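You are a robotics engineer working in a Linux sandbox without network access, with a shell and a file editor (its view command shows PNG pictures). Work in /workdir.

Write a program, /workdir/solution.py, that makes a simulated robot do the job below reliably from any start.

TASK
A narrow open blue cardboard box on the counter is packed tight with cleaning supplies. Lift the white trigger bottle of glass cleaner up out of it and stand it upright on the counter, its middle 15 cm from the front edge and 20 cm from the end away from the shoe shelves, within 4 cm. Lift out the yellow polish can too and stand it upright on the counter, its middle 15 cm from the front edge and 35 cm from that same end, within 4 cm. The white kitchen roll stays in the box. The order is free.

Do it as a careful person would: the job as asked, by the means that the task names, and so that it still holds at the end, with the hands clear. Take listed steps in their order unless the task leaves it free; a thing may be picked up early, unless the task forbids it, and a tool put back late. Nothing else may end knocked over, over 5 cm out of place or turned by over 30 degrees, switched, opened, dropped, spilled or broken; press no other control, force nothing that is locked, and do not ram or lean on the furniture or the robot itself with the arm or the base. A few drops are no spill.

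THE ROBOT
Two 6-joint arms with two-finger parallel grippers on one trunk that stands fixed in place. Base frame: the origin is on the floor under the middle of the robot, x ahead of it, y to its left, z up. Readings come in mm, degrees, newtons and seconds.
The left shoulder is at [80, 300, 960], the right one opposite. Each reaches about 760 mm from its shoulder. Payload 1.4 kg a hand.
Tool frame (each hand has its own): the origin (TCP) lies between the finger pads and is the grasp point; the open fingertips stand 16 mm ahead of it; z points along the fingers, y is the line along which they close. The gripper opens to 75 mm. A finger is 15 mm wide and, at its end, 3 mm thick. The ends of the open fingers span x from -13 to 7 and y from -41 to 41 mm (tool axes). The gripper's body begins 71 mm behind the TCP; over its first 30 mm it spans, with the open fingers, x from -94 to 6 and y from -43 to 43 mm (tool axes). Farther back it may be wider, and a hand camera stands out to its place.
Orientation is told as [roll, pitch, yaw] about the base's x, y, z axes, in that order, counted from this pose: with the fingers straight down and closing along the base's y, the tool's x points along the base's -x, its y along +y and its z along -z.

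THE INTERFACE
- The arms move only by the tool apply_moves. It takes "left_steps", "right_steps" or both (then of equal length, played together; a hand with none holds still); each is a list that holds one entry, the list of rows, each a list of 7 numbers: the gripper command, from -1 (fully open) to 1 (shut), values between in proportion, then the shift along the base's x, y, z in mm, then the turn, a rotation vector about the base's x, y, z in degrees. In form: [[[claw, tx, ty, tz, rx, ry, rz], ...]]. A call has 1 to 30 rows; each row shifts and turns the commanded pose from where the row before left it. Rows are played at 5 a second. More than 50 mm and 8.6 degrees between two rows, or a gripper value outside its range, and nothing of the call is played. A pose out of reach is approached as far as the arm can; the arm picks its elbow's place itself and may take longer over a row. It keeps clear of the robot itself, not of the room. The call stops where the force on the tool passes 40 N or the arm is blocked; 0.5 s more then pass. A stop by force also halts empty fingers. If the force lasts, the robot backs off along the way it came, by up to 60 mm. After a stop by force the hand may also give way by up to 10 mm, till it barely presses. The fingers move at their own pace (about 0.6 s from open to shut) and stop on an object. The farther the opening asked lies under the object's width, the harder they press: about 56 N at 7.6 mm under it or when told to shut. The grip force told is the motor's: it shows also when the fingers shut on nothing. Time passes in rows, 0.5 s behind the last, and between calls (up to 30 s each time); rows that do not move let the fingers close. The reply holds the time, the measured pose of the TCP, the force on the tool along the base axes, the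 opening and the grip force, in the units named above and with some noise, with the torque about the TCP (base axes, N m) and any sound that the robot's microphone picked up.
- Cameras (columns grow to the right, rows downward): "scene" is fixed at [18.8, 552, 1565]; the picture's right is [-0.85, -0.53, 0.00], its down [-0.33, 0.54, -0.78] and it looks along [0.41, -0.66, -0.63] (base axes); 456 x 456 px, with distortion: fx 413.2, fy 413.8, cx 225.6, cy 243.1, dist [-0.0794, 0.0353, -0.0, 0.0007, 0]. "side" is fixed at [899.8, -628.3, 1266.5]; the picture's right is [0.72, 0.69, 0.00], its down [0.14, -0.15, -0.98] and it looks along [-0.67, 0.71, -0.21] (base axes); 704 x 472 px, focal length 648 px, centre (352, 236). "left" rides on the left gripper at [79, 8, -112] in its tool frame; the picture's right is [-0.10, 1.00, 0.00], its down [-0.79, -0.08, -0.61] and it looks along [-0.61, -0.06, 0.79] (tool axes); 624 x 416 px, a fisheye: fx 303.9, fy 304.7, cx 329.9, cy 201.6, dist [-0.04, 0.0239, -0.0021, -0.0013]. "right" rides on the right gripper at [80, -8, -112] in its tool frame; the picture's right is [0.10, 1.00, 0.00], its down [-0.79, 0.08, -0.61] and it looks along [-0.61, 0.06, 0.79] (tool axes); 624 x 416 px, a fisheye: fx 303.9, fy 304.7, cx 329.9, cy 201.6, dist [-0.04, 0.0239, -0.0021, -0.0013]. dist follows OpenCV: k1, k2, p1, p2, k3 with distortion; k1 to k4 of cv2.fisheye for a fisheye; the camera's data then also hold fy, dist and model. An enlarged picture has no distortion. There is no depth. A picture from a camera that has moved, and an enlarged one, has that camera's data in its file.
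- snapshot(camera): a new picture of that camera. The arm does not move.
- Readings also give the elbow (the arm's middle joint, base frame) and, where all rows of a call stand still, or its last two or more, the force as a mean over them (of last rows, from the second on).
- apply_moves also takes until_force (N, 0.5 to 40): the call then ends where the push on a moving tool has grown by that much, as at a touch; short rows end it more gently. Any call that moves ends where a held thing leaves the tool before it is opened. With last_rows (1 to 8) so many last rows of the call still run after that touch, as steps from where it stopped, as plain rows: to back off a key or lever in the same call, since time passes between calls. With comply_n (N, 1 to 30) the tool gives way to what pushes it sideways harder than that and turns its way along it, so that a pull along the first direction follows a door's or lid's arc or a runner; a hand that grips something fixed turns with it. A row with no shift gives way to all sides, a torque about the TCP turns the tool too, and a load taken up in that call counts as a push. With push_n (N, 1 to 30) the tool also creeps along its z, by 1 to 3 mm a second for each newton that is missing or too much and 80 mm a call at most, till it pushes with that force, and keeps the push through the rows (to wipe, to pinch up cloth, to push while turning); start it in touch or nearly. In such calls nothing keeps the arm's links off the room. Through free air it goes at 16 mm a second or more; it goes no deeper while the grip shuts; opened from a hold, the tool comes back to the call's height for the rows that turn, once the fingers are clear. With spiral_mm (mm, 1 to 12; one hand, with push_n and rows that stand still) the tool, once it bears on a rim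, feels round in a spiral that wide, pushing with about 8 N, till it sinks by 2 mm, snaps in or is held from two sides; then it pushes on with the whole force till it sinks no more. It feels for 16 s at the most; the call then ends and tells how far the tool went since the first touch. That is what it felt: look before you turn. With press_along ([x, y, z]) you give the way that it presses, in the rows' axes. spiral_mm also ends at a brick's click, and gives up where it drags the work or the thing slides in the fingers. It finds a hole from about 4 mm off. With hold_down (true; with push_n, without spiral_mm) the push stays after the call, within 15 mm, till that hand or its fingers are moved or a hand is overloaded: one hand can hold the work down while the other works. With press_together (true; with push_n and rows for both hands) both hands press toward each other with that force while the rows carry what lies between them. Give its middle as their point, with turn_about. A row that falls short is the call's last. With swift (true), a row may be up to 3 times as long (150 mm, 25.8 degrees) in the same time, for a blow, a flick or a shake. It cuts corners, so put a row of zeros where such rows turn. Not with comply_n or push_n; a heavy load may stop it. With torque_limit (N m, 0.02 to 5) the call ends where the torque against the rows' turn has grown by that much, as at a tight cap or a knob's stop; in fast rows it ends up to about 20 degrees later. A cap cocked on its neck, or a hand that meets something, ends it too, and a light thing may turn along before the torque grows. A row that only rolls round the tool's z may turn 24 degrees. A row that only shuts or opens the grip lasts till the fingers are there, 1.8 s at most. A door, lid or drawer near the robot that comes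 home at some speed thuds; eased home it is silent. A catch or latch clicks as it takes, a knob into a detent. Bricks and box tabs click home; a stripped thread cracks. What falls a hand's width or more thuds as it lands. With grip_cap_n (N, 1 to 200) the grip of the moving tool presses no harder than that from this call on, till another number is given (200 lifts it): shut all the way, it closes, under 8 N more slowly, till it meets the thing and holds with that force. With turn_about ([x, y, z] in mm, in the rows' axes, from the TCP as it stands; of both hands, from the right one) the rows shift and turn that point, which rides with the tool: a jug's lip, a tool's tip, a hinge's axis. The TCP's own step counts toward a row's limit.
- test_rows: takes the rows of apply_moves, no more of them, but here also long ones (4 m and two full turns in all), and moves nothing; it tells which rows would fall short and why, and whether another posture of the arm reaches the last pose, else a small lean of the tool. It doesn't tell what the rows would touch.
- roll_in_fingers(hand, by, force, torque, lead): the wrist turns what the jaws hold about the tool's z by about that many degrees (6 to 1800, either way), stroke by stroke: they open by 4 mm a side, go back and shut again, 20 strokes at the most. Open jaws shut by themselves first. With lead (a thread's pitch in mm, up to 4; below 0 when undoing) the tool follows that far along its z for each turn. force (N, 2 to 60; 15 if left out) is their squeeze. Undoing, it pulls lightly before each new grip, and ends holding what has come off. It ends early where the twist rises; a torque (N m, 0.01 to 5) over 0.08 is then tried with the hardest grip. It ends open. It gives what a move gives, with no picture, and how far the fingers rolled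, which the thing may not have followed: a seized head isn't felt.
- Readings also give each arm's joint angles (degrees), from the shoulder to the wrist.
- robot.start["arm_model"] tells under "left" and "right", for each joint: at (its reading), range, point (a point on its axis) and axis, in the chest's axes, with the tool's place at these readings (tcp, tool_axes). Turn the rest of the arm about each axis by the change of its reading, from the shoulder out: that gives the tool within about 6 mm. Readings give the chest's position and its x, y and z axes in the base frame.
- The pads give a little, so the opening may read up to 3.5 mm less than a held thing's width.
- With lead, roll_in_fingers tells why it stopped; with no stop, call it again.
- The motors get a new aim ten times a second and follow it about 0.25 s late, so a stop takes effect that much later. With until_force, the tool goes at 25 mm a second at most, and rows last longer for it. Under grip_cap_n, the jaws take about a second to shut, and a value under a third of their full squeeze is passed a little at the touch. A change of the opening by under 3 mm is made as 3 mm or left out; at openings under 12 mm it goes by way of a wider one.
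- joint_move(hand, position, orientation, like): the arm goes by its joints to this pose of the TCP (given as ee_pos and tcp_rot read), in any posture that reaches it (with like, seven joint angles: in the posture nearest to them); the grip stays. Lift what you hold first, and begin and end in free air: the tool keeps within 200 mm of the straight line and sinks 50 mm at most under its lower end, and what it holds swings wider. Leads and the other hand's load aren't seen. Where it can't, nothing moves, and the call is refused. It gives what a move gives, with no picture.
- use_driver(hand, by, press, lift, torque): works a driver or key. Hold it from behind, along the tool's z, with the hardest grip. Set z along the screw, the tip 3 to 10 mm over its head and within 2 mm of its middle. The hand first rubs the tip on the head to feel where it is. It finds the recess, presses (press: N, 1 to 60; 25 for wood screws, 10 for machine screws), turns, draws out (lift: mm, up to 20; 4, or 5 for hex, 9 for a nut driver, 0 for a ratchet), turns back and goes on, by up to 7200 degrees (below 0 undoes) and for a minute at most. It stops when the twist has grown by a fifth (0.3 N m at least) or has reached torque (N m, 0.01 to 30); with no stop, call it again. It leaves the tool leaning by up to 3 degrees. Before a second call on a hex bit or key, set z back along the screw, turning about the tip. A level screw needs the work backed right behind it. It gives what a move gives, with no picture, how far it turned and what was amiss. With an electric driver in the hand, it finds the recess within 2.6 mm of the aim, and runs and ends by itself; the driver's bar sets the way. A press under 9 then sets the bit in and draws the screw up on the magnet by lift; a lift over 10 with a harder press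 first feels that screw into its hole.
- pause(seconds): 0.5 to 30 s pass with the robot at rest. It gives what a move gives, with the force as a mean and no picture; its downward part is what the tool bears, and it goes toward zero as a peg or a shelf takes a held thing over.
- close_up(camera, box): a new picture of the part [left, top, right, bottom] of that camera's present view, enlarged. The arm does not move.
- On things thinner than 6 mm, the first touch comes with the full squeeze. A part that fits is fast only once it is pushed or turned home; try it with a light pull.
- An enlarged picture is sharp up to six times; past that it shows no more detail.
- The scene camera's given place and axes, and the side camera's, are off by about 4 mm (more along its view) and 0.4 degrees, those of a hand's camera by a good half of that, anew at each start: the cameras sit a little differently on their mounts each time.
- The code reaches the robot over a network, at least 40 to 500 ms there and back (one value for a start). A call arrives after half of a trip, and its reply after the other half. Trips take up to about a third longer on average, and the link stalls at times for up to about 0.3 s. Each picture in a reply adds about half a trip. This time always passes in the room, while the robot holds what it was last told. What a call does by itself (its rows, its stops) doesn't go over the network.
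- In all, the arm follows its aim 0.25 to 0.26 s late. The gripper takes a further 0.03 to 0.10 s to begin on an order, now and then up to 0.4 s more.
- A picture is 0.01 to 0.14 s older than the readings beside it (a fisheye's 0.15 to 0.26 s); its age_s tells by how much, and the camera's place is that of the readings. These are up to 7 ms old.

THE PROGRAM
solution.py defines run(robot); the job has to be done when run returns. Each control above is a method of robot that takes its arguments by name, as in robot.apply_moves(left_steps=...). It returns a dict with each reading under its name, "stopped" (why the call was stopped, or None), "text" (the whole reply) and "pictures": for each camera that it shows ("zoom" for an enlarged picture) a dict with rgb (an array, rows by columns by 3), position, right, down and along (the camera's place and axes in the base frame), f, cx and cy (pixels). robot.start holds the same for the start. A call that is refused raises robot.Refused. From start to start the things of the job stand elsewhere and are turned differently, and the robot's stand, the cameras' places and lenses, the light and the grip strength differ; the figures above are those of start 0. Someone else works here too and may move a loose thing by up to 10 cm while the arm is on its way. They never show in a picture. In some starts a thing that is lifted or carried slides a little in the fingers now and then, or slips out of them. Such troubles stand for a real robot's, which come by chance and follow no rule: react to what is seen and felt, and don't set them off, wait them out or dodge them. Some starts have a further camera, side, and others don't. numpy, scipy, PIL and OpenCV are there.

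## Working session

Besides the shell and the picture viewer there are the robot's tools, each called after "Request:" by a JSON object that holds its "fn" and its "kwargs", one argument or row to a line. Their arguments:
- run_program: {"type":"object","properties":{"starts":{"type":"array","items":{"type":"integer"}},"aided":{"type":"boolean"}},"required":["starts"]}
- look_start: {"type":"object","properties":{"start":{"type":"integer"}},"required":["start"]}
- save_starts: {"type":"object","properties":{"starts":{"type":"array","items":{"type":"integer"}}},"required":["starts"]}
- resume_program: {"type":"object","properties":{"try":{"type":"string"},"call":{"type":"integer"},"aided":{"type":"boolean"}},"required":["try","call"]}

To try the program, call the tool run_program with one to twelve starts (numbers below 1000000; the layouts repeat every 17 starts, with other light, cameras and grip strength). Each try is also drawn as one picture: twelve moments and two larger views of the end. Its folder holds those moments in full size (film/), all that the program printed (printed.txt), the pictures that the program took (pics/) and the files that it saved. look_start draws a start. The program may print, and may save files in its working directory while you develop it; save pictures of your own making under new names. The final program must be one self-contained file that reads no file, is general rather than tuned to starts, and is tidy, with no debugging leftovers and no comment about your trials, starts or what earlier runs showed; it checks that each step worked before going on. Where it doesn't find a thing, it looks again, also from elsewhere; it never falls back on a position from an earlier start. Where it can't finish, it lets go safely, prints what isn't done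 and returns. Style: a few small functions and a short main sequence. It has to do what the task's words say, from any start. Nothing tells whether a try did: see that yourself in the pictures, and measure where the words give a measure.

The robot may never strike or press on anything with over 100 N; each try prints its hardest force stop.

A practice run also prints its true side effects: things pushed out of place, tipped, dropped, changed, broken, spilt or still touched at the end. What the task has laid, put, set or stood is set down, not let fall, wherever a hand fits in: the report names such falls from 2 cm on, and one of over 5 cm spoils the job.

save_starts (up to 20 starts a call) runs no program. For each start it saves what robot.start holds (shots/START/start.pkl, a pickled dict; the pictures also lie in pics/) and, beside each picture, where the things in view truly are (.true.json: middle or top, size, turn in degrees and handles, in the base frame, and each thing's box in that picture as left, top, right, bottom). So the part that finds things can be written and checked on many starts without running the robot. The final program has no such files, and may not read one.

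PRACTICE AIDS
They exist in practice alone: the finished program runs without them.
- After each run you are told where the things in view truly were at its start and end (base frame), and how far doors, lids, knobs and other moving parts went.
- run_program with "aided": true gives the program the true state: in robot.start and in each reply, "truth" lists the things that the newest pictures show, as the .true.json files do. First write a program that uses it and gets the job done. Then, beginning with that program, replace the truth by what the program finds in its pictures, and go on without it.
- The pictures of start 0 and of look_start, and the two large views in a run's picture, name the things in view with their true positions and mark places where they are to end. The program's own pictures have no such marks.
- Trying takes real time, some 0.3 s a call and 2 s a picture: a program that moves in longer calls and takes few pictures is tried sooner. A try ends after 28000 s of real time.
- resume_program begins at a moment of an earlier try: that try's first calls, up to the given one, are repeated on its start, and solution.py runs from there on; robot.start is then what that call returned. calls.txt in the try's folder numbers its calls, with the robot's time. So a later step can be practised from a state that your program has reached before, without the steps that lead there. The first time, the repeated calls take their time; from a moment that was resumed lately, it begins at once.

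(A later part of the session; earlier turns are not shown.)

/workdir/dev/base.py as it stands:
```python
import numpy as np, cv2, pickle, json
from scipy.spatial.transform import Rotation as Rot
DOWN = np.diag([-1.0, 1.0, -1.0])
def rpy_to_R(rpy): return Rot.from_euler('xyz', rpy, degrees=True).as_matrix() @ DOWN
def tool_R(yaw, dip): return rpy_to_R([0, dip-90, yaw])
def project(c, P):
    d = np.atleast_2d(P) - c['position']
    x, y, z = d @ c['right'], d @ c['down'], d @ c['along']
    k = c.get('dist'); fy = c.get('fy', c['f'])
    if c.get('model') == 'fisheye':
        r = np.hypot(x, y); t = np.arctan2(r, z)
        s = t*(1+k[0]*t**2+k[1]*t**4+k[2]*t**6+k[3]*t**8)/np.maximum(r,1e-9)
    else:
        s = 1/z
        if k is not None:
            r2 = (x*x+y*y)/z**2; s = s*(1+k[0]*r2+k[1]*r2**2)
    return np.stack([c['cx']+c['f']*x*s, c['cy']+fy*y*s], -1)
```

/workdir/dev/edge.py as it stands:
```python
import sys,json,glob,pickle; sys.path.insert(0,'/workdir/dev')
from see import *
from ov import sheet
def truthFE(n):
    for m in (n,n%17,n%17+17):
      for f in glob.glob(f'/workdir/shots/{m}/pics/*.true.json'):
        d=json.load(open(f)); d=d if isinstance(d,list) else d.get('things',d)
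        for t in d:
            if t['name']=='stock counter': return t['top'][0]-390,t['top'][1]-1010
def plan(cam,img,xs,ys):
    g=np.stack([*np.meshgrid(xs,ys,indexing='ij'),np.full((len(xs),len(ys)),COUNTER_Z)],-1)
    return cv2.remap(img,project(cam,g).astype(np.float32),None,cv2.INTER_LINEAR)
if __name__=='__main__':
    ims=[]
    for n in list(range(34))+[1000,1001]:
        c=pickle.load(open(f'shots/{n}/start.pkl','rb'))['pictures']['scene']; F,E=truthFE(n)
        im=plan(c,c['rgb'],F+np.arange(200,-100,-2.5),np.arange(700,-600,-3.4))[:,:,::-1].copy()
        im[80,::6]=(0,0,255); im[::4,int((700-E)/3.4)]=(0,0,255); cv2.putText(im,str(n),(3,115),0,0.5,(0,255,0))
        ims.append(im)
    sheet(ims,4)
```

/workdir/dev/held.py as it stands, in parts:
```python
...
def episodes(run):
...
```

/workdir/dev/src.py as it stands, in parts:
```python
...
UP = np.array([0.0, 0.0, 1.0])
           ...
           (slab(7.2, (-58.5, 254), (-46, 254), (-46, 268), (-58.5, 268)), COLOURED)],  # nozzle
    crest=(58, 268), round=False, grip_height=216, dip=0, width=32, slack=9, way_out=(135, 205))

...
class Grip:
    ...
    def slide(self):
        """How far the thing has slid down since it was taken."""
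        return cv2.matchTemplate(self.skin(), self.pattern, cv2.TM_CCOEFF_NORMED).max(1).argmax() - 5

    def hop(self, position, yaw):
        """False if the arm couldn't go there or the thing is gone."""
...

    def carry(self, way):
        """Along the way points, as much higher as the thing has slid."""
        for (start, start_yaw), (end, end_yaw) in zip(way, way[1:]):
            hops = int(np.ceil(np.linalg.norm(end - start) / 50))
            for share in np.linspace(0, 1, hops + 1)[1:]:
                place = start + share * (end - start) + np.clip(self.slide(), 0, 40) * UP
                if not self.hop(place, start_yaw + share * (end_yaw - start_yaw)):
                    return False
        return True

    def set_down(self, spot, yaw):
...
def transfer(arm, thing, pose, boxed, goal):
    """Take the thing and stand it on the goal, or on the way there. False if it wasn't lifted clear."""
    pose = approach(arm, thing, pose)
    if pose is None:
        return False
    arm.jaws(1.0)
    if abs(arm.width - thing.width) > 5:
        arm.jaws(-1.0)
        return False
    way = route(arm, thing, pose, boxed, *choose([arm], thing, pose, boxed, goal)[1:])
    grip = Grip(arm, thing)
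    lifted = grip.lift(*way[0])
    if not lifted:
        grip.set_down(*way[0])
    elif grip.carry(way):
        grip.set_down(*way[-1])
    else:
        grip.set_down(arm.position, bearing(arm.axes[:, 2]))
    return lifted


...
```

View /workdir/my/held.png

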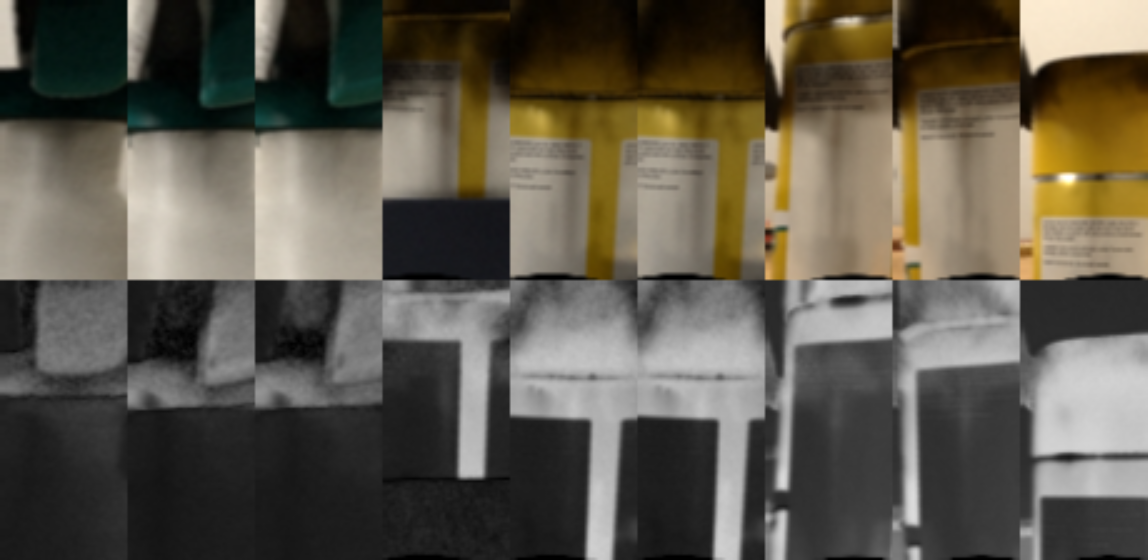

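```bash
cd /workdir; python dev/rep.py 020_start12 all 238 270 | cut -c1-120; python dev/rep.py 020_start9 all 184 196 | cut -c1-120;  python dev/rep.py 020_start9 all 60 80 | cut -c1-120
```

```text
== 020_start12 470.0 -450.0
247 241.4 r reach<ap d[63 -2 -2] 561 -7 1028 y0 d15 r0 w75.1 
248 243.8 r jaws<tra d[0 0 0] 560 -4 1028 y1 d15 r0 w56.3 
  choose right 616 -96 890 0
 250 t244 snap __ini  fur inhand 15 -1 -5 foot 890 tilt 0 w56.3
251 245.9 r lift<tra lag[5 0 14] 559 -7 1030 y0 d17 r-1 w56.3 
252 246.7 r lift<tra lag[4 -0 16] 565 -6 1044 y-0 d15 r-0 w57.1 
 253 t247 snap lift<  fur inhand 7 -4 -21 foot 890 tilt 4 w56.2
255 248.8 r lift<tra lag[4 1 30] 564 -7 1045 y-0 d16 r-1 w56.2 
 256 t249 snap lift<  fur inhand 6 -5 -22 foot 890 tilt 5 w56.2
258 251.0 r lift<tra lag[3 1 40] 564 -7 1052 y-0 d16 r-1 w56.2 
 259 t251 snap lift<  fur inhand 7 -5 -23 foot 895 tilt 5 w56.2
261 253.1 r lift<tra lag[3 -0 44] 565 -6 1065 y0 d15 r-0 w56.2 
 262 t253 snap lift<  fur inhand 8 -4 -23 foot 909 tilt 3 w56.2
 264 t253 snap carry  fur inhand 8 -4 -23 foot 909 tilt 3 w56.2
266 256.6 r carry<tr lag[2 2 26] 582 -39 1096 y-0 d13 r2 w57.4 
 267 t257 snap carry  fur inhand 14 -5 -73 foot 890 tilt 1 w55.3
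269 258.8 r carry<tr lag[5 2 28] 596 -66 1104 y0 d16 r0 w55.3 
 270 t259 snap carry  fur inhand 9 -5 -75 foot 896 tilt 3 w55.3
272 260.9 r carry<tr lag[6 2 29] 615 -95 1108 y-0 d16 r0 w55.3 
273 261.8 r set_down lag[4 1 28] 618 -96 1097 y0 d15 r0 w55.3 
274 262.6 r set_down lag[1 -0 18] 619 -95 1097 y1 d13 r1 w55.3 
275 263.5 r set_down lag[-1 -2 7] 618 -94 1096 y0 d13 r1 w55.3 
276 264.3 r set_down lag[-3 -4 -3] 618 -94 1095 y0 d13 r1 w55.3 
277 267.2 r jaws<set d[0 0 0] 618 -94 1096 y0 d13 r1 w75.1 
  transfer True slides 10 10 10 10 10 44 44
279 269.6 r withdraw d[-130 -1 0] 488 -98 1093 y-0 d16 r-1 w75.1 
 281 t270 r  fur 614 -100 1027 a 3 4 3 err -17 -0 4
== 020_start9 370.0 -400.0
181 184.7 l jaws<tra d[0 0 0] 412 86 1049 y0 d16 r0 w56.4 
  choose left 514 -34 890 0
 183 t185 snap __ini  fur inhand 16 10 -22 foot 894 tilt 1 w56.4
184 186.9 l lift<tra lag[5 -2 14] 411 87 1051 y0 d17 r1 w56.4 
185 187.8 l lift<tra lag[7 -4 23] 413 86 1059 y0 d16 r2 w56.4 
186 188.6 l lift<tra lag[3 1 13] 420 80 1084 y-0 d14 r-1 w56.8 
 187 t189 snap lift<  fur inhand 11 9 -57 foot 894 tilt 1 w56.4
189 190.8 l set_down lag[0 2 3] 418 83 1084 y-0 d13 r-2 w56.4 
190 192.9 l jaws<set d[0 0 0] 418 83 1084 y-0 d13 r-2 w74.9 
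  transfer False slides 31
192 195.3 l withdraw d[-130 0 0] 291 84 1086 y0 d15 r-1 w74.9 
 194 t195 l  fur 412 73 1045 a -1 -1 -5 err -19 -19 18
== 020_start9 370.0 -400.0
56 60.0 l carry<tr lag[-8 10 47] 334 179 1277 y1 d-3 r1 w32.3 
 57 t60 snap carry  gla inhand 18 9 -37 foot 1023 tilt 1 w32.3
59 62.4 l carry<tr lag[-6 10 34] 290 178 1279 y1 d-4 r1 w32.3 
 60 t62 snap carry  gla inhand 20 10 -38 foot 1025 tilt 2 w32.3
62 64.6 l carry<tr lag[-3 10 46] 290 138 1253 y-5 d2 r-0 w32.3 
 63 t65 snap carry  gla inhand 10 12 -41 foot 995 tilt 4 w32.3
65 67.0 l carry<tr lag[-3 13 44] 293 93 1307 y-11 d-0 r-1 w32.3 
 66 t67 snap carry  gla inhand 14 8 -38 foot 1051 tilt 2 w32.3
68 69.3 l carry<tr lag[-2 9 48] 292 59 1266 y-16 d1 r0 w32.3 
 69 t69 snap carry  gla inhand 12 10 -39 foot 1011 tilt 2 w32.3
71 71.6 l carry<tr lag[-3 10 60] 294 14 1256 y-22 d2 r0 w32.3 
 72 t72 snap carry  gla inhand 10 11 -40 foot 1000 tilt 3 w32.3
74 73.8 l carry<tr lag[-3 11 64] 293 -28 1265 y-27 d1 r-1 w32.3 
 75 t74 snap carry  gla inhand 10 10 -41 foot 1008 tilt 3 w32.3
77 76.1 l carry<tr lag[-3 12 68] 335 -33 1248 y-22 d0 r0 w32.3 
 78 t76 snap carry  gla inhand 11 8 -40 foot 992 tilt 2 w32.3
80 78.4 l carry<tr lag[-3 14 73] 377 -42 1232 y-17 d0 r1 w32.3 
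 81 t78 snap carry  gla inhand 12 7 -40 foot 978 tilt 2 w32.3
```

```bash
cd /workdir; python - <<'EOF'
import sys; sys.path.insert(0,'dev')
from held import *
for run in ('020_start1','020_start9','020_start12'):
    for th,E in episodes(run):
        ref=E[0]; out=[]
        for e in E[1:]:
            m=cv2.matchTemplate(e[1],ref[1][5:62,6:-6],cv2.TM_SQDIFF).min(1); out.append(m.argmin()-5)
        print(run,th.name[:3],*out)
EOF
python - <<'EOF'
s=open('/workdir/dev/src.py').read()
s=s.replace("cv2.TM_CCOEFF_NORMED).max(1).argmax() - 5","cv2.TM_SQDIFF).min(1).argmin() - 5")
s=s.replace("grip_height=216, dip=0,","grip_height=216, dip=1,")
s=s.replace('''    def carry(self, way):
        """Along the way points, as much higher as the thing has slid."""
        for (start, start_yaw), (end, end_yaw) in zip(way, way[1:]):
            hops = int(np.ceil(np.linalg.norm(end - start) / 50))
            for share in np.linspace(0, 1, hops + 1)[1:]:
                place = start + share * (end - start) + np.clip(self.slide(), 0, 40) * UP
                if not self.hop(place, start_yaw + share * (end_yaw - start_yaw)):
                    return False
        return True
''','''    def carry(self, way, may_stop):
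        """Along the way points, as much higher as the thing has slid. False if it stopped short."""
        for (start, start_yaw), (end, end_yaw) in zip(way, way[1:]):
            hops = int(np.ceil(np.linalg.norm(end - start) / 50))
            for share in np.linspace(0, 1, hops + 1)[1:]:
                slide = self.slide()
                if may_stop and slide > self.thing.slack:
                    return False
                place = start + share * (end - start) + max(slide, 0) * UP
                if not self.hop(place, start_yaw + share * (end_yaw - start_yaw)):
                    return False
        return True
''')
s=s.replace("elif grip.carry(way):","elif grip.carry(way, may_stop=not boxed):")
open('/workdir/dev/src.py','w').write(s)
EOF
cat dev/src.py dev/wrap.py > solution.py
cat > dev/summ.py <<'EOF'
import sys,glob,pickle,re,os,numpy as np
sys.path.insert(0,'/workdir/dev')
from edge import truthFE
for pat in sys.argv[1:]:
  for d in sorted(glob.glob(f'runs/{pat}_start*'),key=lambda d:int(d.split('start')[1])):
    print(d,os.listdir(d)); break
EOF
python dev/summ.py 020
```

```text
020_start1 gla 1 1 1 1 1 1 1 1 1 1 0 0 1 1 0 0 0
020_start1 gla 1 2 2 1 2 2 2 2
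020_start1 pol 0 0 0 0 0 0 0 0 0 0 0 0 0
020_start9 gla 3 2 2 1 1 1 2 1 1 5 5 5 5 5 5 5 5 5
020_start9 gla 0 0 0 0 0 0
020_start9 pol 31
020_start9 pol 0 3 3 3 3 3 3 6 6 6 7 6 6 6
020_start12 gla 1 0 0 0 0 0 1 0 0 0 0 0 0 0 0 0
020_start12 gla 4 5 5 5 5 5 5
020_start12 pol 0 0 4 4 3 3 3 3 4 3 4 3 3
020_start12 pol 10 10 10 10 10 44 45
020_start12 gla 3 4 4 4
runs/020_start1 ['film', 'calls.txt', 'solution.py', 'printed.txt', 'pics', 'log.pkl', 'film.png']
```

Request:
{"fn": "run_program", "kwargs": {
  "starts": [0,2,3,4,5,6,7],
  "aided": true
}}

```text
start 0: the program ran to its end; ended at 266 s after 249 calls; force stops 0; side effects: none; picture: runs/021_start0/film.png
truly, at the start (base frame, mm): glass cleaner bottle middle [497.0, 37.0, 1029.0], turned 0.0 degrees; stock counter top [760.0, 510.0, 890.0], turned -90.0 degrees; furniture polish can middle [486.0, -37.0, 991.0], turned 172.0 degrees; kitchen roll middle [500.0, 136.0, 1009.0], turned -90.0 degrees; dune sandal box middle [500.0, 52.0, 937.0], turned 0.0 degrees; top care unit drawer middle [601.0, -170.0, 761.0], slid to 0.0 (shut 0.0, open 465.0); lid middle [486.0, -37.0, 1084.0], turned 172.0 degrees; glass cleaner bottle trigger middle [461.0, 37.0, 1119.0], turned to -0.0 degrees (shut 0.0, open 20.0); shoe gauge middle [695.0, 230.0, 910.0], turned -90.0 degrees; dust cloth middle [705.0, -395.0, 893.0], its own corners [[639.0, -341.0, 891.0], [638.0, -346.0, 893.0], [641.0, -346.0, 894.0], [645.0, -341.0, 896.0]], 27% lying open; right stock cupboard door middle [409.0, 328.0, 479.0], turned to 0.0 degrees (shut 0.0, open 108.0); second care unit drawer middle [601.0, -170.0, 610.0], slid to 0.0 (shut 0.0, open 465.0); new hold card middle [725.0, -210.0, 890.0],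 turned -86.0 degrees; crepe suede brush middle [700.0, -105.0, 905.0], turned -6.0 degrees
truly, at the end (base frame, mm): glass cleaner bottle middle [509.0, -296.0, 1025.0], turned 7.0 degrees; stock counter top [760.0, 510.0, 890.0], turned -90.0 degrees; furniture polish can middle [525.0, -150.0, 987.0], turned 174.0 degrees; kitchen roll middle [501.0, 136.0, 1009.0], turned -89.0 degrees; glass cleaner bottle trigger middle [473.0, -301.0, 1115.0], turned to -0.0 degrees (shut 0.0, open 20.0); lid middle [525.0, -150.0, 1080.0], turned 174.0 degrees; dune sandal box middle [500.0, 52.0, 937.0], turned 0.0 degrees
truly, parts that move: top care unit drawer slides from 0 (shut) to 465 (open) mm: 0 at the start, 0 to 0 on the way, 0 at the end; glass cleaner bottle trigger turns from 0 (shut) to 20 (open) degrees: -0 at the start, -0 to -0 on the way, -0 at the end; right stock cupboard door turns from 0 (shut) to 108 (open) degrees: 0 at the start, 0 to 0 on the way, 0 at the end; second care unit drawer slides from 0 (shut) to 465 (open) mm: 0 at the start, 0 to 0 on the way, 0 at the end; parcel scale tare button slides from 0 (shut) to 2 (open) mm: -0 at the start, -0 to -0 on the way, -0 at the end; gauge slider slides from 0 (shut) to 100 (open) mm: -0 at the start, -0 to -0 on the way, -0 at the end; scanner trigger slides from 0 (shut) to 5 (open) mm: -0 at the start, -0 to -0 on the way, -0 at the end

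start 2: the program ran to its end; ended at 214 s after 230 calls; force stops 0; side effects: none; picture: runs/021_start2/film.png
truly, at the start (base frame, mm): glass cleaner bottle middle [497.0, 171.0, 1029.0], turned 0.0 degrees; stock counter top [760.0, 560.0, 890.0], turned -90.0 degrees; furniture polish can middle [483.0, 93.0, 991.0], turned 22.0 degrees; kitchen roll middle [500.0, 270.0, 1009.0], turned -90.0 degrees; dune sandal box middle [500.0, 186.0, 937.0], turned 0.0 degrees; glass cleaner bottle trigger middle [461.0, 171.0, 1119.0], turned to -0.0 degrees (shut 0.0, open 20.0); top care unit drawer middle [601.0, -120.0, 761.0], slid to 0.0 (shut 0.0, open 465.0); lid middle [483.0, 93.0, 1084.0], turned 22.0 degrees; dust cloth middle [705.0, -345.0, 893.0], its own corners [[639.0, -291.0, 891.0], [638.0, -296.0, 893.0], [641.0, -296.0, 894.0], [645.0, -291.0, 896.0]], 27% lying open; shoe gauge middle [695.0, 280.0, 910.0], turned -90.0 degrees; right stock cupboard door middle [409.0, 378.0, 479.0], turned to 0.0 degrees (shut 0.0, open 108.0); second care unit drawer middle [601.0, -120.0, 610.0], slid to 0.0 (shut 0.0, open 465.0); new hold card middle [725.0, -160.0, 890.0], turned -86.0 degrees
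truly, at the end (base frame, mm): glass cleaner bottle middle [513.0, -256.0, 1025.0], turned 1.0 degrees; furniture polish can middle [524.0, -96.0, 987.0], turned 22.0 degrees; kitchen roll middle [501.0, 270.0, 1009.0], turned -89.0 degrees; glass cleaner bottle trigger middle [477.0, -257.0, 1115.0], turned to -0.0 degrees (shut 0.0, open 20.0); dune sandal box middle [500.0, 186.0, 937.0], turned 0.0 degrees; lid middle [524.0, -96.0, 1080.0], turned 22.0 degrees
truly, parts that move: glass cleaner bottle trigger turns from 0 (shut) to 20 (open) degrees: -0 at the start, -0 to -0 on the way, -0 at the end; top care unit drawer slides from 0 (shut) to 465 (open) mm: 0 at the start, 0 to 0 on the way, 0 at the end; right stock cupboard door turns from 0 (shut) to 108 (open) degrees: 0 at the start, 0 to 0 on the way, 0 at the end; second care unit drawer slides from 0 (shut) to 465 (open) mm: 0 at the start, 0 to 0 on the way, 0 at the end; parcel scale tare button slides from 0 (shut) to 2 (open) mm: -0 at the start, -0 to -0 on the way, -0 at the end; gauge slider slides from 0 (shut) to 100 (open) mm: -0 at the start, -0 to -0 on the way, -0 at the end; scanner trigger slides from 0 (shut) to 5 (open) mm: -0 at the start, -0 to -0 on the way, -0 at the end; printer power switch turns from -12 (shut) to 12 (open) degrees: 12 at the start, 12 to 12 on the way, 12 at the end

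start 3: the program ran to its end; ended at 276 s after 251 calls; force stops 0; side effects: none; picture: runs/021_start3/film.png
truly, at the start (base frame, mm): glass cleaner bottle middle [497.0, 159.0, 1029.0], turned 0.0 degrees; stock counter top [760.0, 510.0, 890.0], turned -90.0 degrees; furniture polish can middle [472.0, 59.0, 991.0], turned -128.0 degrees; kitchen roll middle [500.0, 258.0, 1009.0], turned -90.0 degrees; dune sandal box middle [500.0, 174.0, 937.0], turned 0.0 degrees; top care unit drawer middle [601.0, -170.0, 761.0], slid to 0.0 (shut 0.0, open 465.0); glass cleaner bottle trigger middle [461.0, 159.0, 1119.0], turned to -0.0 degrees (shut 0.0, open 20.0); dust cloth middle [705.0, -395.0, 893.0], its own corners [[639.0, -341.0, 891.0], [638.0, -346.0, 893.0], [641.0, -346.0, 894.0], [645.0, -341.0, 896.0]], 27% lying open; lid middle [472.0, 59.0, 1084.0], turned -128.0 degrees; second care unit drawer middle [601.0, -170.0, 610.0], slid to 0.0 (shut 0.0, open 465.0); right stock cupboard door middle [409.0, 328.0, 479.0], turned to 0.0 degrees (shut 0.0, open 108.0); shoe gauge middle [695.0, 230.0, 910.0], turned -90.0 degrees; new hold card middle [725.0, -210.0, 890.0], turned -86.0 degrees; crepe suede brush middle [700.0, -105.0, 905.0], turned -6.0 degrees
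truly, at the end (base frame, mm): glass cleaner bottle middle [497.0, -311.0, 1025.0], turned 6.0 degrees; furniture polish can middle [469.0, 54.0, 995.0], turned -98.0 degrees; kitchen roll middle [503.0, 256.0, 1009.0], turned -82.0 degrees; glass cleaner bottle trigger middle [461.0, -316.0, 1115.0], turned to -0.0 degrees (shut 0.0, open 20.0); dune sandal box middle [499.0, 174.0, 937.0], turned 0.0 degrees; lid middle [471.0, 18.0, 1080.0], turned -98.0 degrees
truly, parts that move: top care unit drawer slides from 0 (shut) to 465 (open) mm: 0 at the start, 0 to 0 on the way, 0 at the end; glass cleaner bottle trigger turns from 0 (shut) to 20 (open) degrees: -0 at the start, -0 to -0 on the way, -0 at the end; second care unit drawer slides from 0 (shut) to 465 (open) mm: 0 at the start, 0 to 0 on the way, 0 at the end; right stock cupboard door turns from 0 (shut) to 108 (open) degrees: 0 at the start, 0 to 0 on the way, 0 at the end; parcel scale tare button slides from 0 (shut) to 2 (open) mm: -0 at the start, -0 to -0 on the way, -0 at the end; gauge slider slides from 0 (shut) to 100 (open) mm: -0 at the start, -0 to -0 on the way, -0 at the end; scanner trigger slides from 0 (shut) to 5 (open) mm: -0 at the start, -0 to -0 on the way, -0 at the end; printer power switch turns from -12 (shut) to 12 (open) degrees: 12 at the start, 12 to 12 on the way, 12 at the end
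STOP 47.2 lift<transfer stopped (left hand): the held thing left the tool; the commanded pose 
STOP 95.9 set_down<transfer stopped (left hand): the held thing left the tool; the commanded pose 
Not done: the can doesn't stand in its place.

start 4: the program ran to its end; ended at 427 s after 379 calls; force stops 0; side effects: none; picture: runs/021_start4/film.png
truly, at the start (base frame, mm): glass cleaner bottle middle [448.0, 251.0, 1029.0], turned 0.0 degrees; stock counter top [710.0, 560.0, 890.0], turned -90.0 degrees; furniture polish can middle [461.0, 171.0, 991.0], turned -28.0 degrees; kitchen roll middle [450.0, 350.0, 1009.0], turned -90.0 degrees; glass cleaner bottle trigger middle [411.0, 251.0, 1119.0], turned to -0.0 degrees (shut 0.0, open 20.0); dune sandal box middle [450.0, 266.0, 937.0], turned 0.0 degrees; top care unit drawer middle [551.0, -120.0, 761.0], slid to 0.0 (shut 0.0, open 465.0); dust cloth middle [655.0, -345.0, 893.0], its own corners [[589.0, -291.0, 891.0], [588.0, -296.0, 893.0], [591.0, -296.0, 894.0], [595.0, -291.0, 896.0]], 27% lying open; lid middle [461.0, 171.0, 1084.0], turned -28.0 degrees; new hold card middle [675.0, -160.0, 890.0], turned -86.0 degrees; second care unit drawer middle [551.0, -120.0, 610.0], slid to 0.0 (shut 0.0, open 465.0); crepe suede brush middle [650.0, -55.0, 905.0], turned -6.0 degrees
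truly, at the end (base frame, mm): glass cleaner bottle middle [478.0, -262.0, 1025.0], turned 0.0 degrees; stock counter top [710.0, 560.0, 890.0], turned -90.0 degrees; furniture polish can middle [488.0, -103.0, 987.0], turned -27.0 degrees; kitchen roll middle [431.0, 340.0, 1009.0], turned -68.0 degrees; glass cleaner bottle trigger middle [441.0, -262.0, 1115.0], turned to -0.0 degrees (shut 0.0, open 20.0); dune sandal box middle [430.0, 269.0, 937.0], turned 1.0 degrees; lid middle [488.0, -103.0, 1080.0], turned -27.0 degrees; dust cloth middle [655.0, -345.0, 893.0], its own corners [[589.0, -291.0, 891.0], [588.0, -296.0, 893.0], [591.0, -296.0, 894.0], [595.0, -291.0, 896.0]], 27% lying open; shoe gauge middle [645.0, 280.0, 910.0], turned -90.0 degrees
truly, parts that move: glass cleaner bottle trigger turns from 0 (shut) to 20 (open) degrees: -0 at the start, -0 to -0 on the way, -0 at the end; top care unit drawer slides from 0 (shut) to 465 (open) mm: 0 at the start, 0 to 0 on the way, 0 at the end; second care unit drawer slides from 0 (shut) to 465 (open) mm: 0 at the start, 0 to 0 on the way, 0 at the end; parcel scale tare button slides from 0 (shut) to 2 (open) mm: -0 at the start, -0 to -0 on the way, -0 at the end; gauge slider slides from 0 (shut) to 100 (open) mm: -0 at the start, -0 to -0 on the way, -0 at the end; scanner trigger slides from 0 (shut) to 5 (open) mm: -0 at the start, -0 to -0 on the way, -0 at the end; printer power switch turns from -12 (shut) to 12 (open) degrees: 12 at the start, 12 to 12 on the way, 12 at the end; print key slides from 0 (shut) to 3 (open) mm: -0 at the start, -0 to -0 on the way, -0 at the end
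STOP 78.1 set_down<transfer stopped (left hand): the held thing left the tool; the commanded pose

start 5: the program ran to its end; ended at 405 s after 320 calls; force stops 0; side effects: none; picture: runs/021_start5/film.png
truly, at the start (base frame, mm): glass cleaner bottle middle [498.0, 320.0, 1029.0], turned 0.0 degrees; stock counter top [760.0, 560.0, 890.0], turned -90.0 degrees; furniture polish can middle [517.0, 223.0, 991.0], turned -84.0 degrees; kitchen roll middle [500.0, 419.0, 1009.0], turned -90.0 degrees; dune sandal box middle [500.0, 335.0, 937.0], turned 0.0 degrees; glass cleaner bottle trigger middle [461.0, 320.0, 1119.0], turned to -0.0 degrees (shut 0.0, open 20.0); lid middle [517.0, 223.0, 1084.0], turned -84.0 degrees; top care unit drawer middle [601.0, -120.0, 761.0], slid to 0.0 (shut 0.0, open 465.0); shoe gauge middle [695.0, 280.0, 910.0], turned -90.0 degrees; dust cloth middle [705.0, -345.0, 893.0], its own corners [[639.0, -291.0, 891.0], [638.0, -296.0, 893.0], [641.0, -296.0, 894.0], [645.0, -291.0, 896.0]], 27% lying open; right stock cupboard door middle [409.0, 378.0, 479.0], turned to 0.0 degrees (shut 0.0, open 108.0); new hold card middle [725.0, -160.0, 890.0], turned -86.0 degrees; second care unit drawer middle [601.0, -120.0, 610.0], slid to 0.0 (shut 0.0, open 465.0); gauge slider middle [715.0, 122.0, 915.0], slid to -0.0 (shut 0.0, open 100.0)
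truly, at the end (base frame, mm): glass cleaner bottle middle [518.0, -231.0, 1025.0], turned -3.0 degrees; stock counter top [760.0, 560.0, 890.0], turned -90.0 degrees; furniture polish can middle [520.0, -94.0, 987.0], turned -84.0 degrees; kitchen roll middle [500.0, 419.0, 1009.0], turned -90.0 degrees; glass cleaner bottle trigger middle [481.0, -229.0, 1115.0], turned to -0.0 degrees (shut 0.0, open 20.0); dune sandal box middle [500.0, 335.0, 937.0], turned 0.0 degrees; lid middle [520.0, -94.0, 1080.0], turned -84.0 degrees
truly, parts that move: glass cleaner bottle trigger turns from 0 (shut) to 20 (open) degrees: -0 at the start, -0 to -0 on the way, -0 at the end; top care unit drawer slides from 0 (shut) to 465 (open) mm: 0 at the start, 0 to 0 on the way, 0 at the end; right stock cupboard door turns from 0 (shut) to 108 (open) degrees: 0 at the start, 0 to 0 on the way, 0 at the end; second care unit drawer slides from 0 (shut) to 465 (open) mm: 0 at the start, 0 to 0 on the way, 0 at the end; gauge slider slides from 0 (shut) to 100 (open) mm: -0 at the start, -0 to -0 on the way, -0 at the end; parcel scale tare button slides from 0 (shut) to 2 (open) mm: -0 at the start, -0 to -0 on the way, -0 at the end; print key slides from 0 (shut) to 3 (open) mm: -0 at the start, -0 to -0 on the way, -0 at the end; printer power switch turns from -12 (shut) to 12 (open) degrees: 12 at the start, 12 to 12 on the way, 12 at the end
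Not done: the can doesn't stand in its place.

start 6: the program ran to its end; ended at 233 s after 239 calls; force stops 0; side effects: none; picture: runs/021_start6/film.png
truly, at the start (base frame, mm): glass cleaner bottle middle [498.0, 264.0, 1029.0], turned 0.0 degrees; stock counter top [760.0, 510.0, 890.0], turned -90.0 degrees; furniture polish can middle [526.0, 171.0, 991.0], turned 157.0 degrees; kitchen roll middle [500.0, 363.0, 1009.0], turned -90.0 degrees; dune sandal box middle [500.0, 279.0, 937.0], turned 0.0 degrees; glass cleaner bottle trigger middle [461.0, 264.0, 1119.0], turned to -0.0 degrees (shut 0.0, open 20.0); lid middle [526.0, 171.0, 1084.0], turned 157.0 degrees; top care unit drawer middle [601.0, -170.0, 761.0], slid to 0.0 (shut 0.0, open 465.0); shoe gauge middle [695.0, 230.0, 910.0], turned -90.0 degrees; dust cloth middle [705.0, -395.0, 893.0], its own corners [[639.0, -341.0, 891.0], [638.0, -346.0, 893.0], [641.0, -346.0, 894.0], [645.0, -341.0, 896.0]], 27% lying open; right stock cupboard door middle [409.0, 328.0, 479.0], turned to 0.0 degrees (shut 0.0, open 108.0); second care unit drawer middle [601.0, -170.0, 610.0], slid to 0.0 (shut 0.0, open 465.0); new hold card middle [725.0, -210.0, 890.0], turned -86.0 degrees; crepe suede brush middle [700.0, -105.0, 905.0], turned -6.0 degrees
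truly, at the end (base frame, mm): glass cleaner bottle middle [504.0, -287.0, 1025.0], turned 0.0 degrees; stock counter top [760.0, 510.0, 890.0], turned -90.0 degrees; furniture polish can middle [501.0, -154.0, 987.0], turned 143.0 degrees; kitchen roll middle [503.0, 360.0, 1009.0], turned -87.0 degrees; glass cleaner bottle trigger middle [467.0, -287.0, 1115.0], turned to -0.0 degrees (shut 0.0, open 20.0); lid middle [501.0, -154.0, 1080.0], turned 143.0 degrees; dune sandal box middle [500.0, 278.0, 937.0], turned 0.0 degrees
truly, parts that move: glass cleaner bottle trigger turns from 0 (shut) to 20 (open) degrees: -0 at the start, -0 to -0 on the way, -0 at the end; top care unit drawer slides from 0 (shut) to 465 (open) mm: 0 at the start, 0 to 0 on the way, 0 at the end; right stock cupboard door turns from 0 (shut) to 108 (open) degrees: 0 at the start, 0 to 0 on the way, 0 at the end; second care unit drawer slides from 0 (shut) to 465 (open) mm: 0 at the start, 0 to 0 on the way, 0 at the end; parcel scale tare button slides from 0 (shut) to 2 (open) mm: -0 at the start, -0 to -0 on the way, -0 at the end; gauge slider slides from 0 (shut) to 100 (open) mm: -0 at the start, -0 to -0 on the way, -0 at the end; print key slides from 0 (shut) to 3 (open) mm: -0 at the start, -0 to -0 on the way, -0 at the end; printer power switch turns from -12 (shut) to 12 (open) degrees: 12 at the start, 12 to 12 on the way, 12 at the end

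start 7: the program ran to its end; ended at 351 s after 245 calls; force stops 0; side effects: none; picture: runs/021_start7/film.png
truly, at the start (base frame, mm): glass cleaner bottle middle [498.0, 257.0, 1029.0], turned 0.0 degrees; stock counter top [760.0, 560.0, 890.0], turned -90.0 degrees; furniture polish can middle [519.0, 180.0, 991.0], turned 108.0 degrees; kitchen roll middle [500.0, 356.0, 1009.0], turned -90.0 degrees; dune sandal box middle [500.0, 272.0, 937.0], turned 0.0 degrees; glass cleaner bottle trigger middle [461.0, 257.0, 1119.0], turned to -0.0 degrees (shut 0.0, open 20.0); lid middle [519.0, 180.0, 1084.0], turned 108.0 degrees; top care unit drawer middle [601.0, -120.0, 761.0], slid to 0.0 (shut 0.0, open 465.0); dust cloth middle [705.0, -345.0, 893.0], its own corners [[639.0, -291.0, 891.0], [638.0, -296.0, 893.0], [641.0, -296.0, 894.0], [645.0, -291.0, 896.0]], 27% lying open; shoe gauge middle [695.0, 280.0, 910.0], turned -90.0 degrees; gauge slider middle [715.0, 122.0, 915.0], slid to -0.0 (shut 0.0, open 100.0); new hold card middle [725.0, -160.0, 890.0], turned -86.0 degrees; second care unit drawer middle [601.0, -120.0, 610.0], slid to 0.0 (shut 0.0, open 465.0); right stock cupboard door middle [409.0, 378.0, 479.0], turned to 0.0 degrees (shut 0.0, open 108.0)
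truly, at the end (base frame, mm): glass cleaner bottle middle [515.0, -227.0, 1025.0], turned -2.0 degrees; stock counter top [760.0, 560.0, 890.0], turned -90.0 degrees; furniture polish can middle [520.0, -97.0, 987.0], turned 107.0 degrees; kitchen roll middle [502.0, 355.0, 1009.0], turned -87.0 degrees; glass cleaner bottle trigger middle [478.0, -226.0, 1115.0], turned to -0.0 degrees (shut 0.0, open 20.0); dune sandal box middle [500.0, 272.0, 937.0], turned 0.0 degrees; lid middle [520.0, -97.0, 1080.0], turned 107.0 degrees
truly, parts that move: glass cleaner bottle trigger turns from 0 (shut) to 20 (open) degrees: -0 at the start, -0 to -0 on the way, -0 at the end; top care unit drawer slides from 0 (shut) to 465 (open) mm: 0 at the start, 0 to 0 on the way, 0 at the end; gauge slider slides from 0 (shut) to 100 (open) mm: -0 at the start, -0 to -0 on the way, -0 at the end; second care unit drawer slides from 0 (shut) to 465 (open) mm: 0 at the start, 0 to 0 on the way, 0 at the end; right stock cupboard door turns from 0 (shut) to 108 (open) degrees: 0 at the start, 0 to 0 on the way, 0 at the end; parcel scale tare button slides from 0 (shut) to 2 (open) mm: -0 at the start, -0 to -0 on the way, -0 at the end; scanner trigger slides from 0 (shut) to 5 (open) mm: -0 at the start, -0 to -0 on the way, -0 at the end; printer power switch turns from -12 (shut) to 12 (open) degrees: 12 at the start, 12 to 12 on the way, 12 at the end
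```

```bash
cd /workdir; for s in 3 4 5; do python dev/rep.py 021_start$s | grep -v choose | cut -c1-110; done
```

```text
== 021_start3 370.0 -500.0
 front ('-4', -0.5)
 end -8 -5
 end -8 3
 14 t18 l search gla 505 152 1119 a 0 1 -2 err 5 -7 9
 19 t24 l approach gla 504 156 1121 a -3 -1 -0 err 4 -3 11
 22 t27 l approach gla 504 159 1121 a -2 -3 -0 err 4 0 11
 25 t30 l approach gla 504 159 1122 a -3 -4 -0 err 4 0 12
 30 t38 snap __ini  gla inhand -1 -1 -14 foot 894 tilt 0 w31.8
40 47.2 l lift<tra lag[-2 1 21] 499 162 1240 y0 d-9 r-5 w0.0 stopped (left hand): the held thing left the tool
  transfer False slides -1
 45 t52 l  gla 610 165 1092 a -3 1 23 err 107 4 -18
 51 t60 l approach gla None
  transfer False slides
 55 t65 l  gla 533 176 1121 a -4 -1 2 err 32 16 11
 60 t72 l approach gla 504 156 1122 a -2 -2 5 err 3 -3 12
 63 t75 l approach gla 505 157 1120 a -3 -1 6 err 4 -2 10
 66 t78 l approach gla 504 160 1119 a -3 -3 6 err 3 1 9
 70 t85 snap __ini  gla inhand 0 -1 -10 foot 894 tilt 0 w32.1
83 95.9 l set_down lag[2 -0 -5] 497 164 1251 y7 d-11 r-8 w0.0 stopped (left hand): the held thing left the too
  transfer False slides 1 2
 88 t102 l  gla 521 163 1124 a -1 -10 13 err 16 1 14
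 93 t109 l approach gla 508 160 1117 a -3 -1 7 err 3 -2 7
 97 t113 l approach gla 508 162 1120 a -2 -4 6 err 3 0 10
 101 t117 l approach gla 508 161 1120 a -3 -3 6 err 3 0 10
 105 t123 snap __ini  gla inhand 1 -1 -11 foot 894 tilt 0 w32.2
  transfer True slides 0 -1 0 -1 -1 -1 -1 -1 -1 -1 -1 -3 -3 -3 -3 -3 -3
 177 t179 l  gla 488 -59 1115 a -3 -1 2 err 2 -3 9
 182 t188 r approach gla 489 -57 1114 a 5 -2 4 err 3 -1 8
 185 t191 r approach gla 490 -59 1117 a 6 -3 2 err 4 -3 11
 188 t194 r approach gla 490 -58 1116 a 5 -1 2 err 4 -2 10
 192 t200 snap __ini  gla inhand -1 0 -12 foot 890 tilt 1 w32.5
  transfer True slides 0 0 0 0 1 1 1 3
 237 t237 r  gla 502 -313 1117 a 3 -2 5 err 2 -3 11
 241 t242 l search fur None
 245 t248 r search fur None
 249 t253 l search fur None
 253 t257 r search fur None
 257 t263 l search fur None
 261 t271 r search fur None
== 021_start4 320.0 -450.0
 front ('4', 0.0)
 end 4 -8
 end 4 -2
 14 t18 l search gla 458 242 1134 a 3 -4 -1 err 7 -9 24
 19 t24 l approach gla 453 247 1127 a 2 -2 -1 err 2 -4 17
 22 t27 l approach gla 451 250 1131 a 2 -4 -0 err 0 -1 21
 26 t31 l approach gla 452 251 1130 a 3 -4 -1 err 1 -0 20
 30 t37 snap __ini  gla inhand 3 -1 -21 foot 894 tilt 0 w32.2
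  transfer False slides 18
 40 t47 l  gla 444 249 1128 a 3 -3 -6 err -0 -2 18
 45 t53 l approach gla 446 248 1129 a 4 -3 -6 err 2 -4 19
 48 t56 l approach gla 444 250 1132 a 4 -5 -7 err 0 -1 22
 52 t60 l approach gla 445 251 1131 a 4 -5 -7 err 1 -0 21
 56 t66 snap __ini  gla inhand 3 -1 -21 foot 894 tilt 0 w32.3
70 78.1 l set_down lag[2 -0 -5] 435 253 1287 y-6 d-13 r-0 w0.0 stopped (left hand): the held thing left the to
  transfer False slides 0 0
 75 t84 l  gla None
 79 t90 l search gla 457 239 1134 a 3 -3 -7 err 10 -8 24
 84 t95 l approach gla 449 243 1129 a 3 -3 -6 err 2 -4 19
 87 t98 l approach gla 447 246 1131 a 3 -4 -6 err 0 -1 21
 91 t102 l approach gla 448 246 1131 a 3 -5 -7 err 1 -0 21
 95 t109 snap __ini  gla inhand 3 -2 -23 foot 894 tilt 0 w32.0
  transfer False slides
 103 t118 l  gla 444 248 1127 a 3 -2 -12 err 3 -2 17
 108 t124 l approach gla 442 246 1128 a 5 -3 -13 err 2 -5 18
 111 t127 l approach gla 441 246 1131 a 4 -5 -13 err -0 -4 21
 115 t131 l approach gla 442 248 1131 a 4 -5 -12 err 1 -3 21
 120 t139 snap __ini  gla inhand 3 0 -22 foot 894 tilt 1 w32.2
  transfer False slides 20
 130 t149 l  gla 434 250 1127 a 5 -2 -17 err 2 1 17
 135 t155 l approach gla 433 246 1125 a 5 -2 -18 err 1 -3 15
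 138 t158 l approach gla 431 246 1130 a 5 -4 -18 err -1 -3 20
 142 t162 l approach gla 432 247 1129 a 5 -5 -18 err 0 -2 19
 147 t169 snap __ini  gla inhand 3 0 -21 foot 894 tilt 1 w32.3
  transfer True slides 0 0 0 0 0 0 0 1 1 1 1 1 1 1 1 1 1
 219 t228 l  gla 462 -66 1118 a 1 -1 -1 err 3 -4 12
 224 t236 r approach gla 451 -58 1122 a 9 -2 -0 err -8 4 16
 227 t240 r approach gla 452 -60 1122 a 9 -3 -1 err -7 2 16
 230 t243 r approach gla 451 -60 1123 a 8 -4 -1 err -8 2 17
 234 t250 snap __ini  gla inhand 10 -4 -21 foot 889 tilt 1 w32.9
  transfer False slides
 242 t259 r  gla 446 -77 1115 a 9 -2 -2 err -11 7 9
 247 t267 r approach gla 449 -81 1118 a 9 -1 -1 err -8 3 12
 250 t270 r approach gla 449 -81 1122 a 9 -3 -2 err -8 3 16
 253 t273 r approach gla 449 -82 1123 a 8 -3 -2 err -8 2 17
  transfer False slides
 260 t285 r  gla 448 -85 1117 a 9 -3 12 err -11 5 11
 265 t292 r approach gla 450 -85 1130 a 7 -4 13 err -9 5 24
 268 t295 r approach gla 452 -86 1130 a 7 -5 12 err -7 3 24
 271 t299 r approach gla 453 -85 1131 a 7 -6 12 err -6 4 25
 275 t305 snap __ini  gla inhand 10 -3 -28 foot 890 tilt 1 w32.9
  transfer True slides 0 0 0 1 1 1
 314 t338 r  gla 474 -259 1132 a 5 -5 0 err -7 3 26
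 318 t344 l search fur 444 169 1045 a 2 -1 -21 err 1 -5 18
 323 t350 l approach fur 439 165 1037 a 0 0 -4 err -4 -9 10
 326 t353 l approach fur 447 169 1042 a 1 -3 -3 err 4 -5 15
 329 t356 l approach fur 441 171 1040 a 1 -1 -3 err -2 -3 13
 333 t363 snap __ini  fur inhand 5 1 -13 foot 894 tilt 0 w56.5
  transfer True slides 1 0 1 1 1 1 6 5 6 8 8 8 8 8
 389 t409 l  fur None
 393 t417 l search fur 480 -106 1031 a 4 1 -51 err -8 -3 8
 397 t423 r search gla 475 -264 1127 a 5 -2 -2 err -6 -2 21
== 021_start5 370.0 -450.0
 front ('-0', 0.5)
 end 4 21
 end 4 9
 14 t18 l search gla 515 308 1099 a -1 2 -1 err 14 -12 -11
 19 t24 l approach gla 512 312 1108 a 1 -0 -3 err 11 -8 -2
 23 t28 l approach gla 509 316 1108 a 1 -1 -2 err 8 -4 -2
 28 t33 l approach gla 510 315 1108 a 0 -0 -2 err 9 -5 -2
 33 t41 snap __ini  gla inhand -8 1 -0 foot 894 tilt 1 w31.8
  transfer True slides 1 1 2 2 2 2 1 1 1 1 0 1 1 1 1 1 1
 106 t103 l  gla 521 -68 1106 a 0 1 -1 err 17 -6 0
 111 t112 r approach gla 517 -59 1102 a -3 1 3 err 13 2 -4
 114 t115 r approach gla 516 -63 1103 a -2 -1 3 err 12 -1 -3
 117 t118 r approach gla 516 -63 1104 a -2 -2 3 err 12 -2 -2
 121 t125 snap __ini  gla inhand -10 3 -0 foot 890 tilt 0 w32.2
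  transfer True slides 1 1 1 2 2 2
 161 t161 r  gla 531 -230 1101 a -3 -1 -2 err 10 1 -5
 165 t168 l search fur 513 210 1014 a -0 5 -10 err -4 -13 -13
 170 t174 l approach fur 527 215 1022 a -1 0 -2 err 10 -8 -5
 173 t178 l approach fur 526 220 1023 a -1 -0 -2 err 9 -3 -4
 176 t181 l approach fur 525 221 1024 a -1 -0 -4 err 8 -2 -3
 180 t187 snap __ini  fur inhand -5 -2 3 foot 894 tilt 1 w56.2
  transfer True slides 0 0 0 0 0 0 0 1 1 0 0 0 0 1 1
 239 t236 l  fur 447 -92 971 a 3 8 -4 err -73 2 -52
 244 t247 l approach fur None
  transfer False slides
 248 t252 l  fur None
 252 t257 l search fur 465 -67 1006 a -6 -13 -49 err -55 27 -17
 257 t265 l approach fur None
  transfer False slides
 261 t271 l  fur None
 265 t279 l search fur 479 -84 1007 a -4 -8 -50 err -41 10 -16
 270 t287 l approach fur None
  transfer False slides
 274 t292 l  fur None
 278 t300 l search fur 464 -69 1006 a -5 -13 -50 err -56 25 -17
 283 t308 l approach fur None
  transfer False slides
 287 t313 l  fur None
 291 t321 l search fur 484 -88 1008 a -3 -7 -50 err -36 6 -15
 296 t329 l approach fur None
  transfer False slides
 300 t335 l  fur None
 304 t343 l search fur 443 -52 1006 a -10 3 -49 err -77 42 -17
 309 t351 l approach fur None
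  transfer False slides
 313 t356 l  fur None
 317 t361 l search fur 468 -70 1007 a -5 -13 -50 err -52 24 -16
 322 t369 l approach fur None
  transfer False slides
 326 t374 l  fur None
 330 t382 l search fur 481 -87 1007 a -4 -8 -49 err -39 7 -16
 335 t390 l approach fur 486 -100 989 a -2 -2 -49 err -34 -6 -34
 338 t394 l approach fur None
  transfer False slides
 342 t399 l  fur None
```

```bash
cd /workdir; python dev/rep.py 021_start3 all 37 48 | cut -c1-120; python dev/rep.py 021_start3 all 84 100 | cut -c1-120; python - <<'EOF'
import pickle
L=pickle.load(open('/workdir/runs/021_start3/log.pkl','rb')); last=None
for i,(tag,h,r,kw) in enumerate(L):
    for x in r.get('truth') or []:
        if x['name']=='furniture polish can':
            k=(tuple(x['centre']),x['tilt'])
            if k!=last: print(i,tag[:20],k)
            last=k
EOF
```

```text
== 021_start3 370.0 -500.0
28 37.6 l jaws<tra d[0 0 0] 502 160 1124 y-0 d0 r-0 w31.8 
  choose left 503 -60 0
 30 t38 snap __ini  gla inhand -1 -1 -14 foot 894 tilt 0 w31.8
31 39.7 l lift<tra lag[1 -1 15] 502 160 1125 y-0 d3 r0 w31.8 
32 40.5 l lift<tra lag[-0 1 29] 506 157 1127 y-0 d4 r1 w31.8 
33 41.4 l lift<tra lag[-2 3 44] 505 158 1128 y-0 d3 r1 w31.8 
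34 42.2 l lift<tra lag[-4 3 60] 506 159 1128 y-0 d3 r1 w31.8 
35 43.0 l lift<tra lag[-5 5 74] 505 158 1130 y-0 d3 r1 w31.8 
36 43.8 l lift<tra lag[-5 4 85] 504 159 1135 y-0 d3 r2 w31.8 
37 44.6 l lift<tra lag[-7 4 89] 506 159 1147 y-0 d2 r1 w31.8 
 38 t45 snap lift<  gla inhand -4 1 -19 foot 912 tilt 2 w31.8
40 47.2 l lift<tra lag[-2 1 21] 499 162 1240 y0 d-9 r-5 w0.0 stopped (left hand): the held thing left the tool; the comm
== 021_start3 370.0 -500.0
68 84.8 l jaws<tra d[0 0 0] 502 160 1120 y6 d1 r-0 w32.1 
  choose left 503 -60 0
 70 t85 snap __ini  gla inhand 0 -1 -10 foot 894 tilt 0 w32.1
71 87.0 l lift<tra lag[2 2 15] 502 158 1121 y6 d3 r0 w32.1 
72 87.8 l lift<tra lag[3 3 30] 503 158 1122 y5 d3 r1 w32.1 
73 88.6 l lift<tra lag[3 5 45] 503 158 1123 y5 d3 r2 w32.1 
74 89.4 l lift<tra lag[4 3 61] 503 161 1124 y6 d3 r3 w32.1 
75 90.2 l lift<tra lag[2 3 73] 506 160 1128 y6 d3 r2 w32.1 
76 91.0 l lift<tra lag[-2 3 79] 507 160 1138 y6 d2 r1 w32.1 
 77 t91 snap lift<  gla inhand -0 2 -15 foot 907 tilt 2 w32.1
79 93.1 l lift<tra lag[-6 5 86] 508 159 1146 y6 d2 r1 w32.1 
 80 t93 snap lift<  gla inhand -1 2 -15 foot 915 tilt 2 w32.1
82 95.3 l lift<tra lag[-4 3 25] 502 162 1232 y6 d-8 r-6 w25.3 
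83 95.9 l set_down lag[2 -0 -5] 497 164 1251 y7 d-11 r-8 w0.0 stopped (left hand): the held thing left the tool; the com
84 99.1 l jaws<set d[0 0 0] 497 163 1251 y7 d-11 r-8 w75.0 
  transfer False slides 1 2
0 start ((472.0, 59.0, 991.0), 0)
32 lift<transfer ((471.0, 59.0, 991.0), 0)
35 lift<transfer ((470.0, 59.0, 991.0), 0)
48 reach<approach<trans ((488.0, 55.0, 995.0), 10)
49 reach<approach<trans ((492.0, 55.0, 995.0), 12)
50 snap approach<transf ((492.0, 54.0, 995.0), 12)
53 withdraw ((468.0, 53.0, 995.0), 22)
73 lift<transfer ((468.0, 54.0, 995.0), 22)
80 snap lift<transfer ((469.0, 54.0, 995.0), 22)
102 reach<approach<trans ((469.0, 54.0, 995.0), 23)
189 reach<approach<trans ((470.0, 54.0, 995.0), 23)
197 lift<transfer ((469.0, 54.0, 995.0), 23)
```

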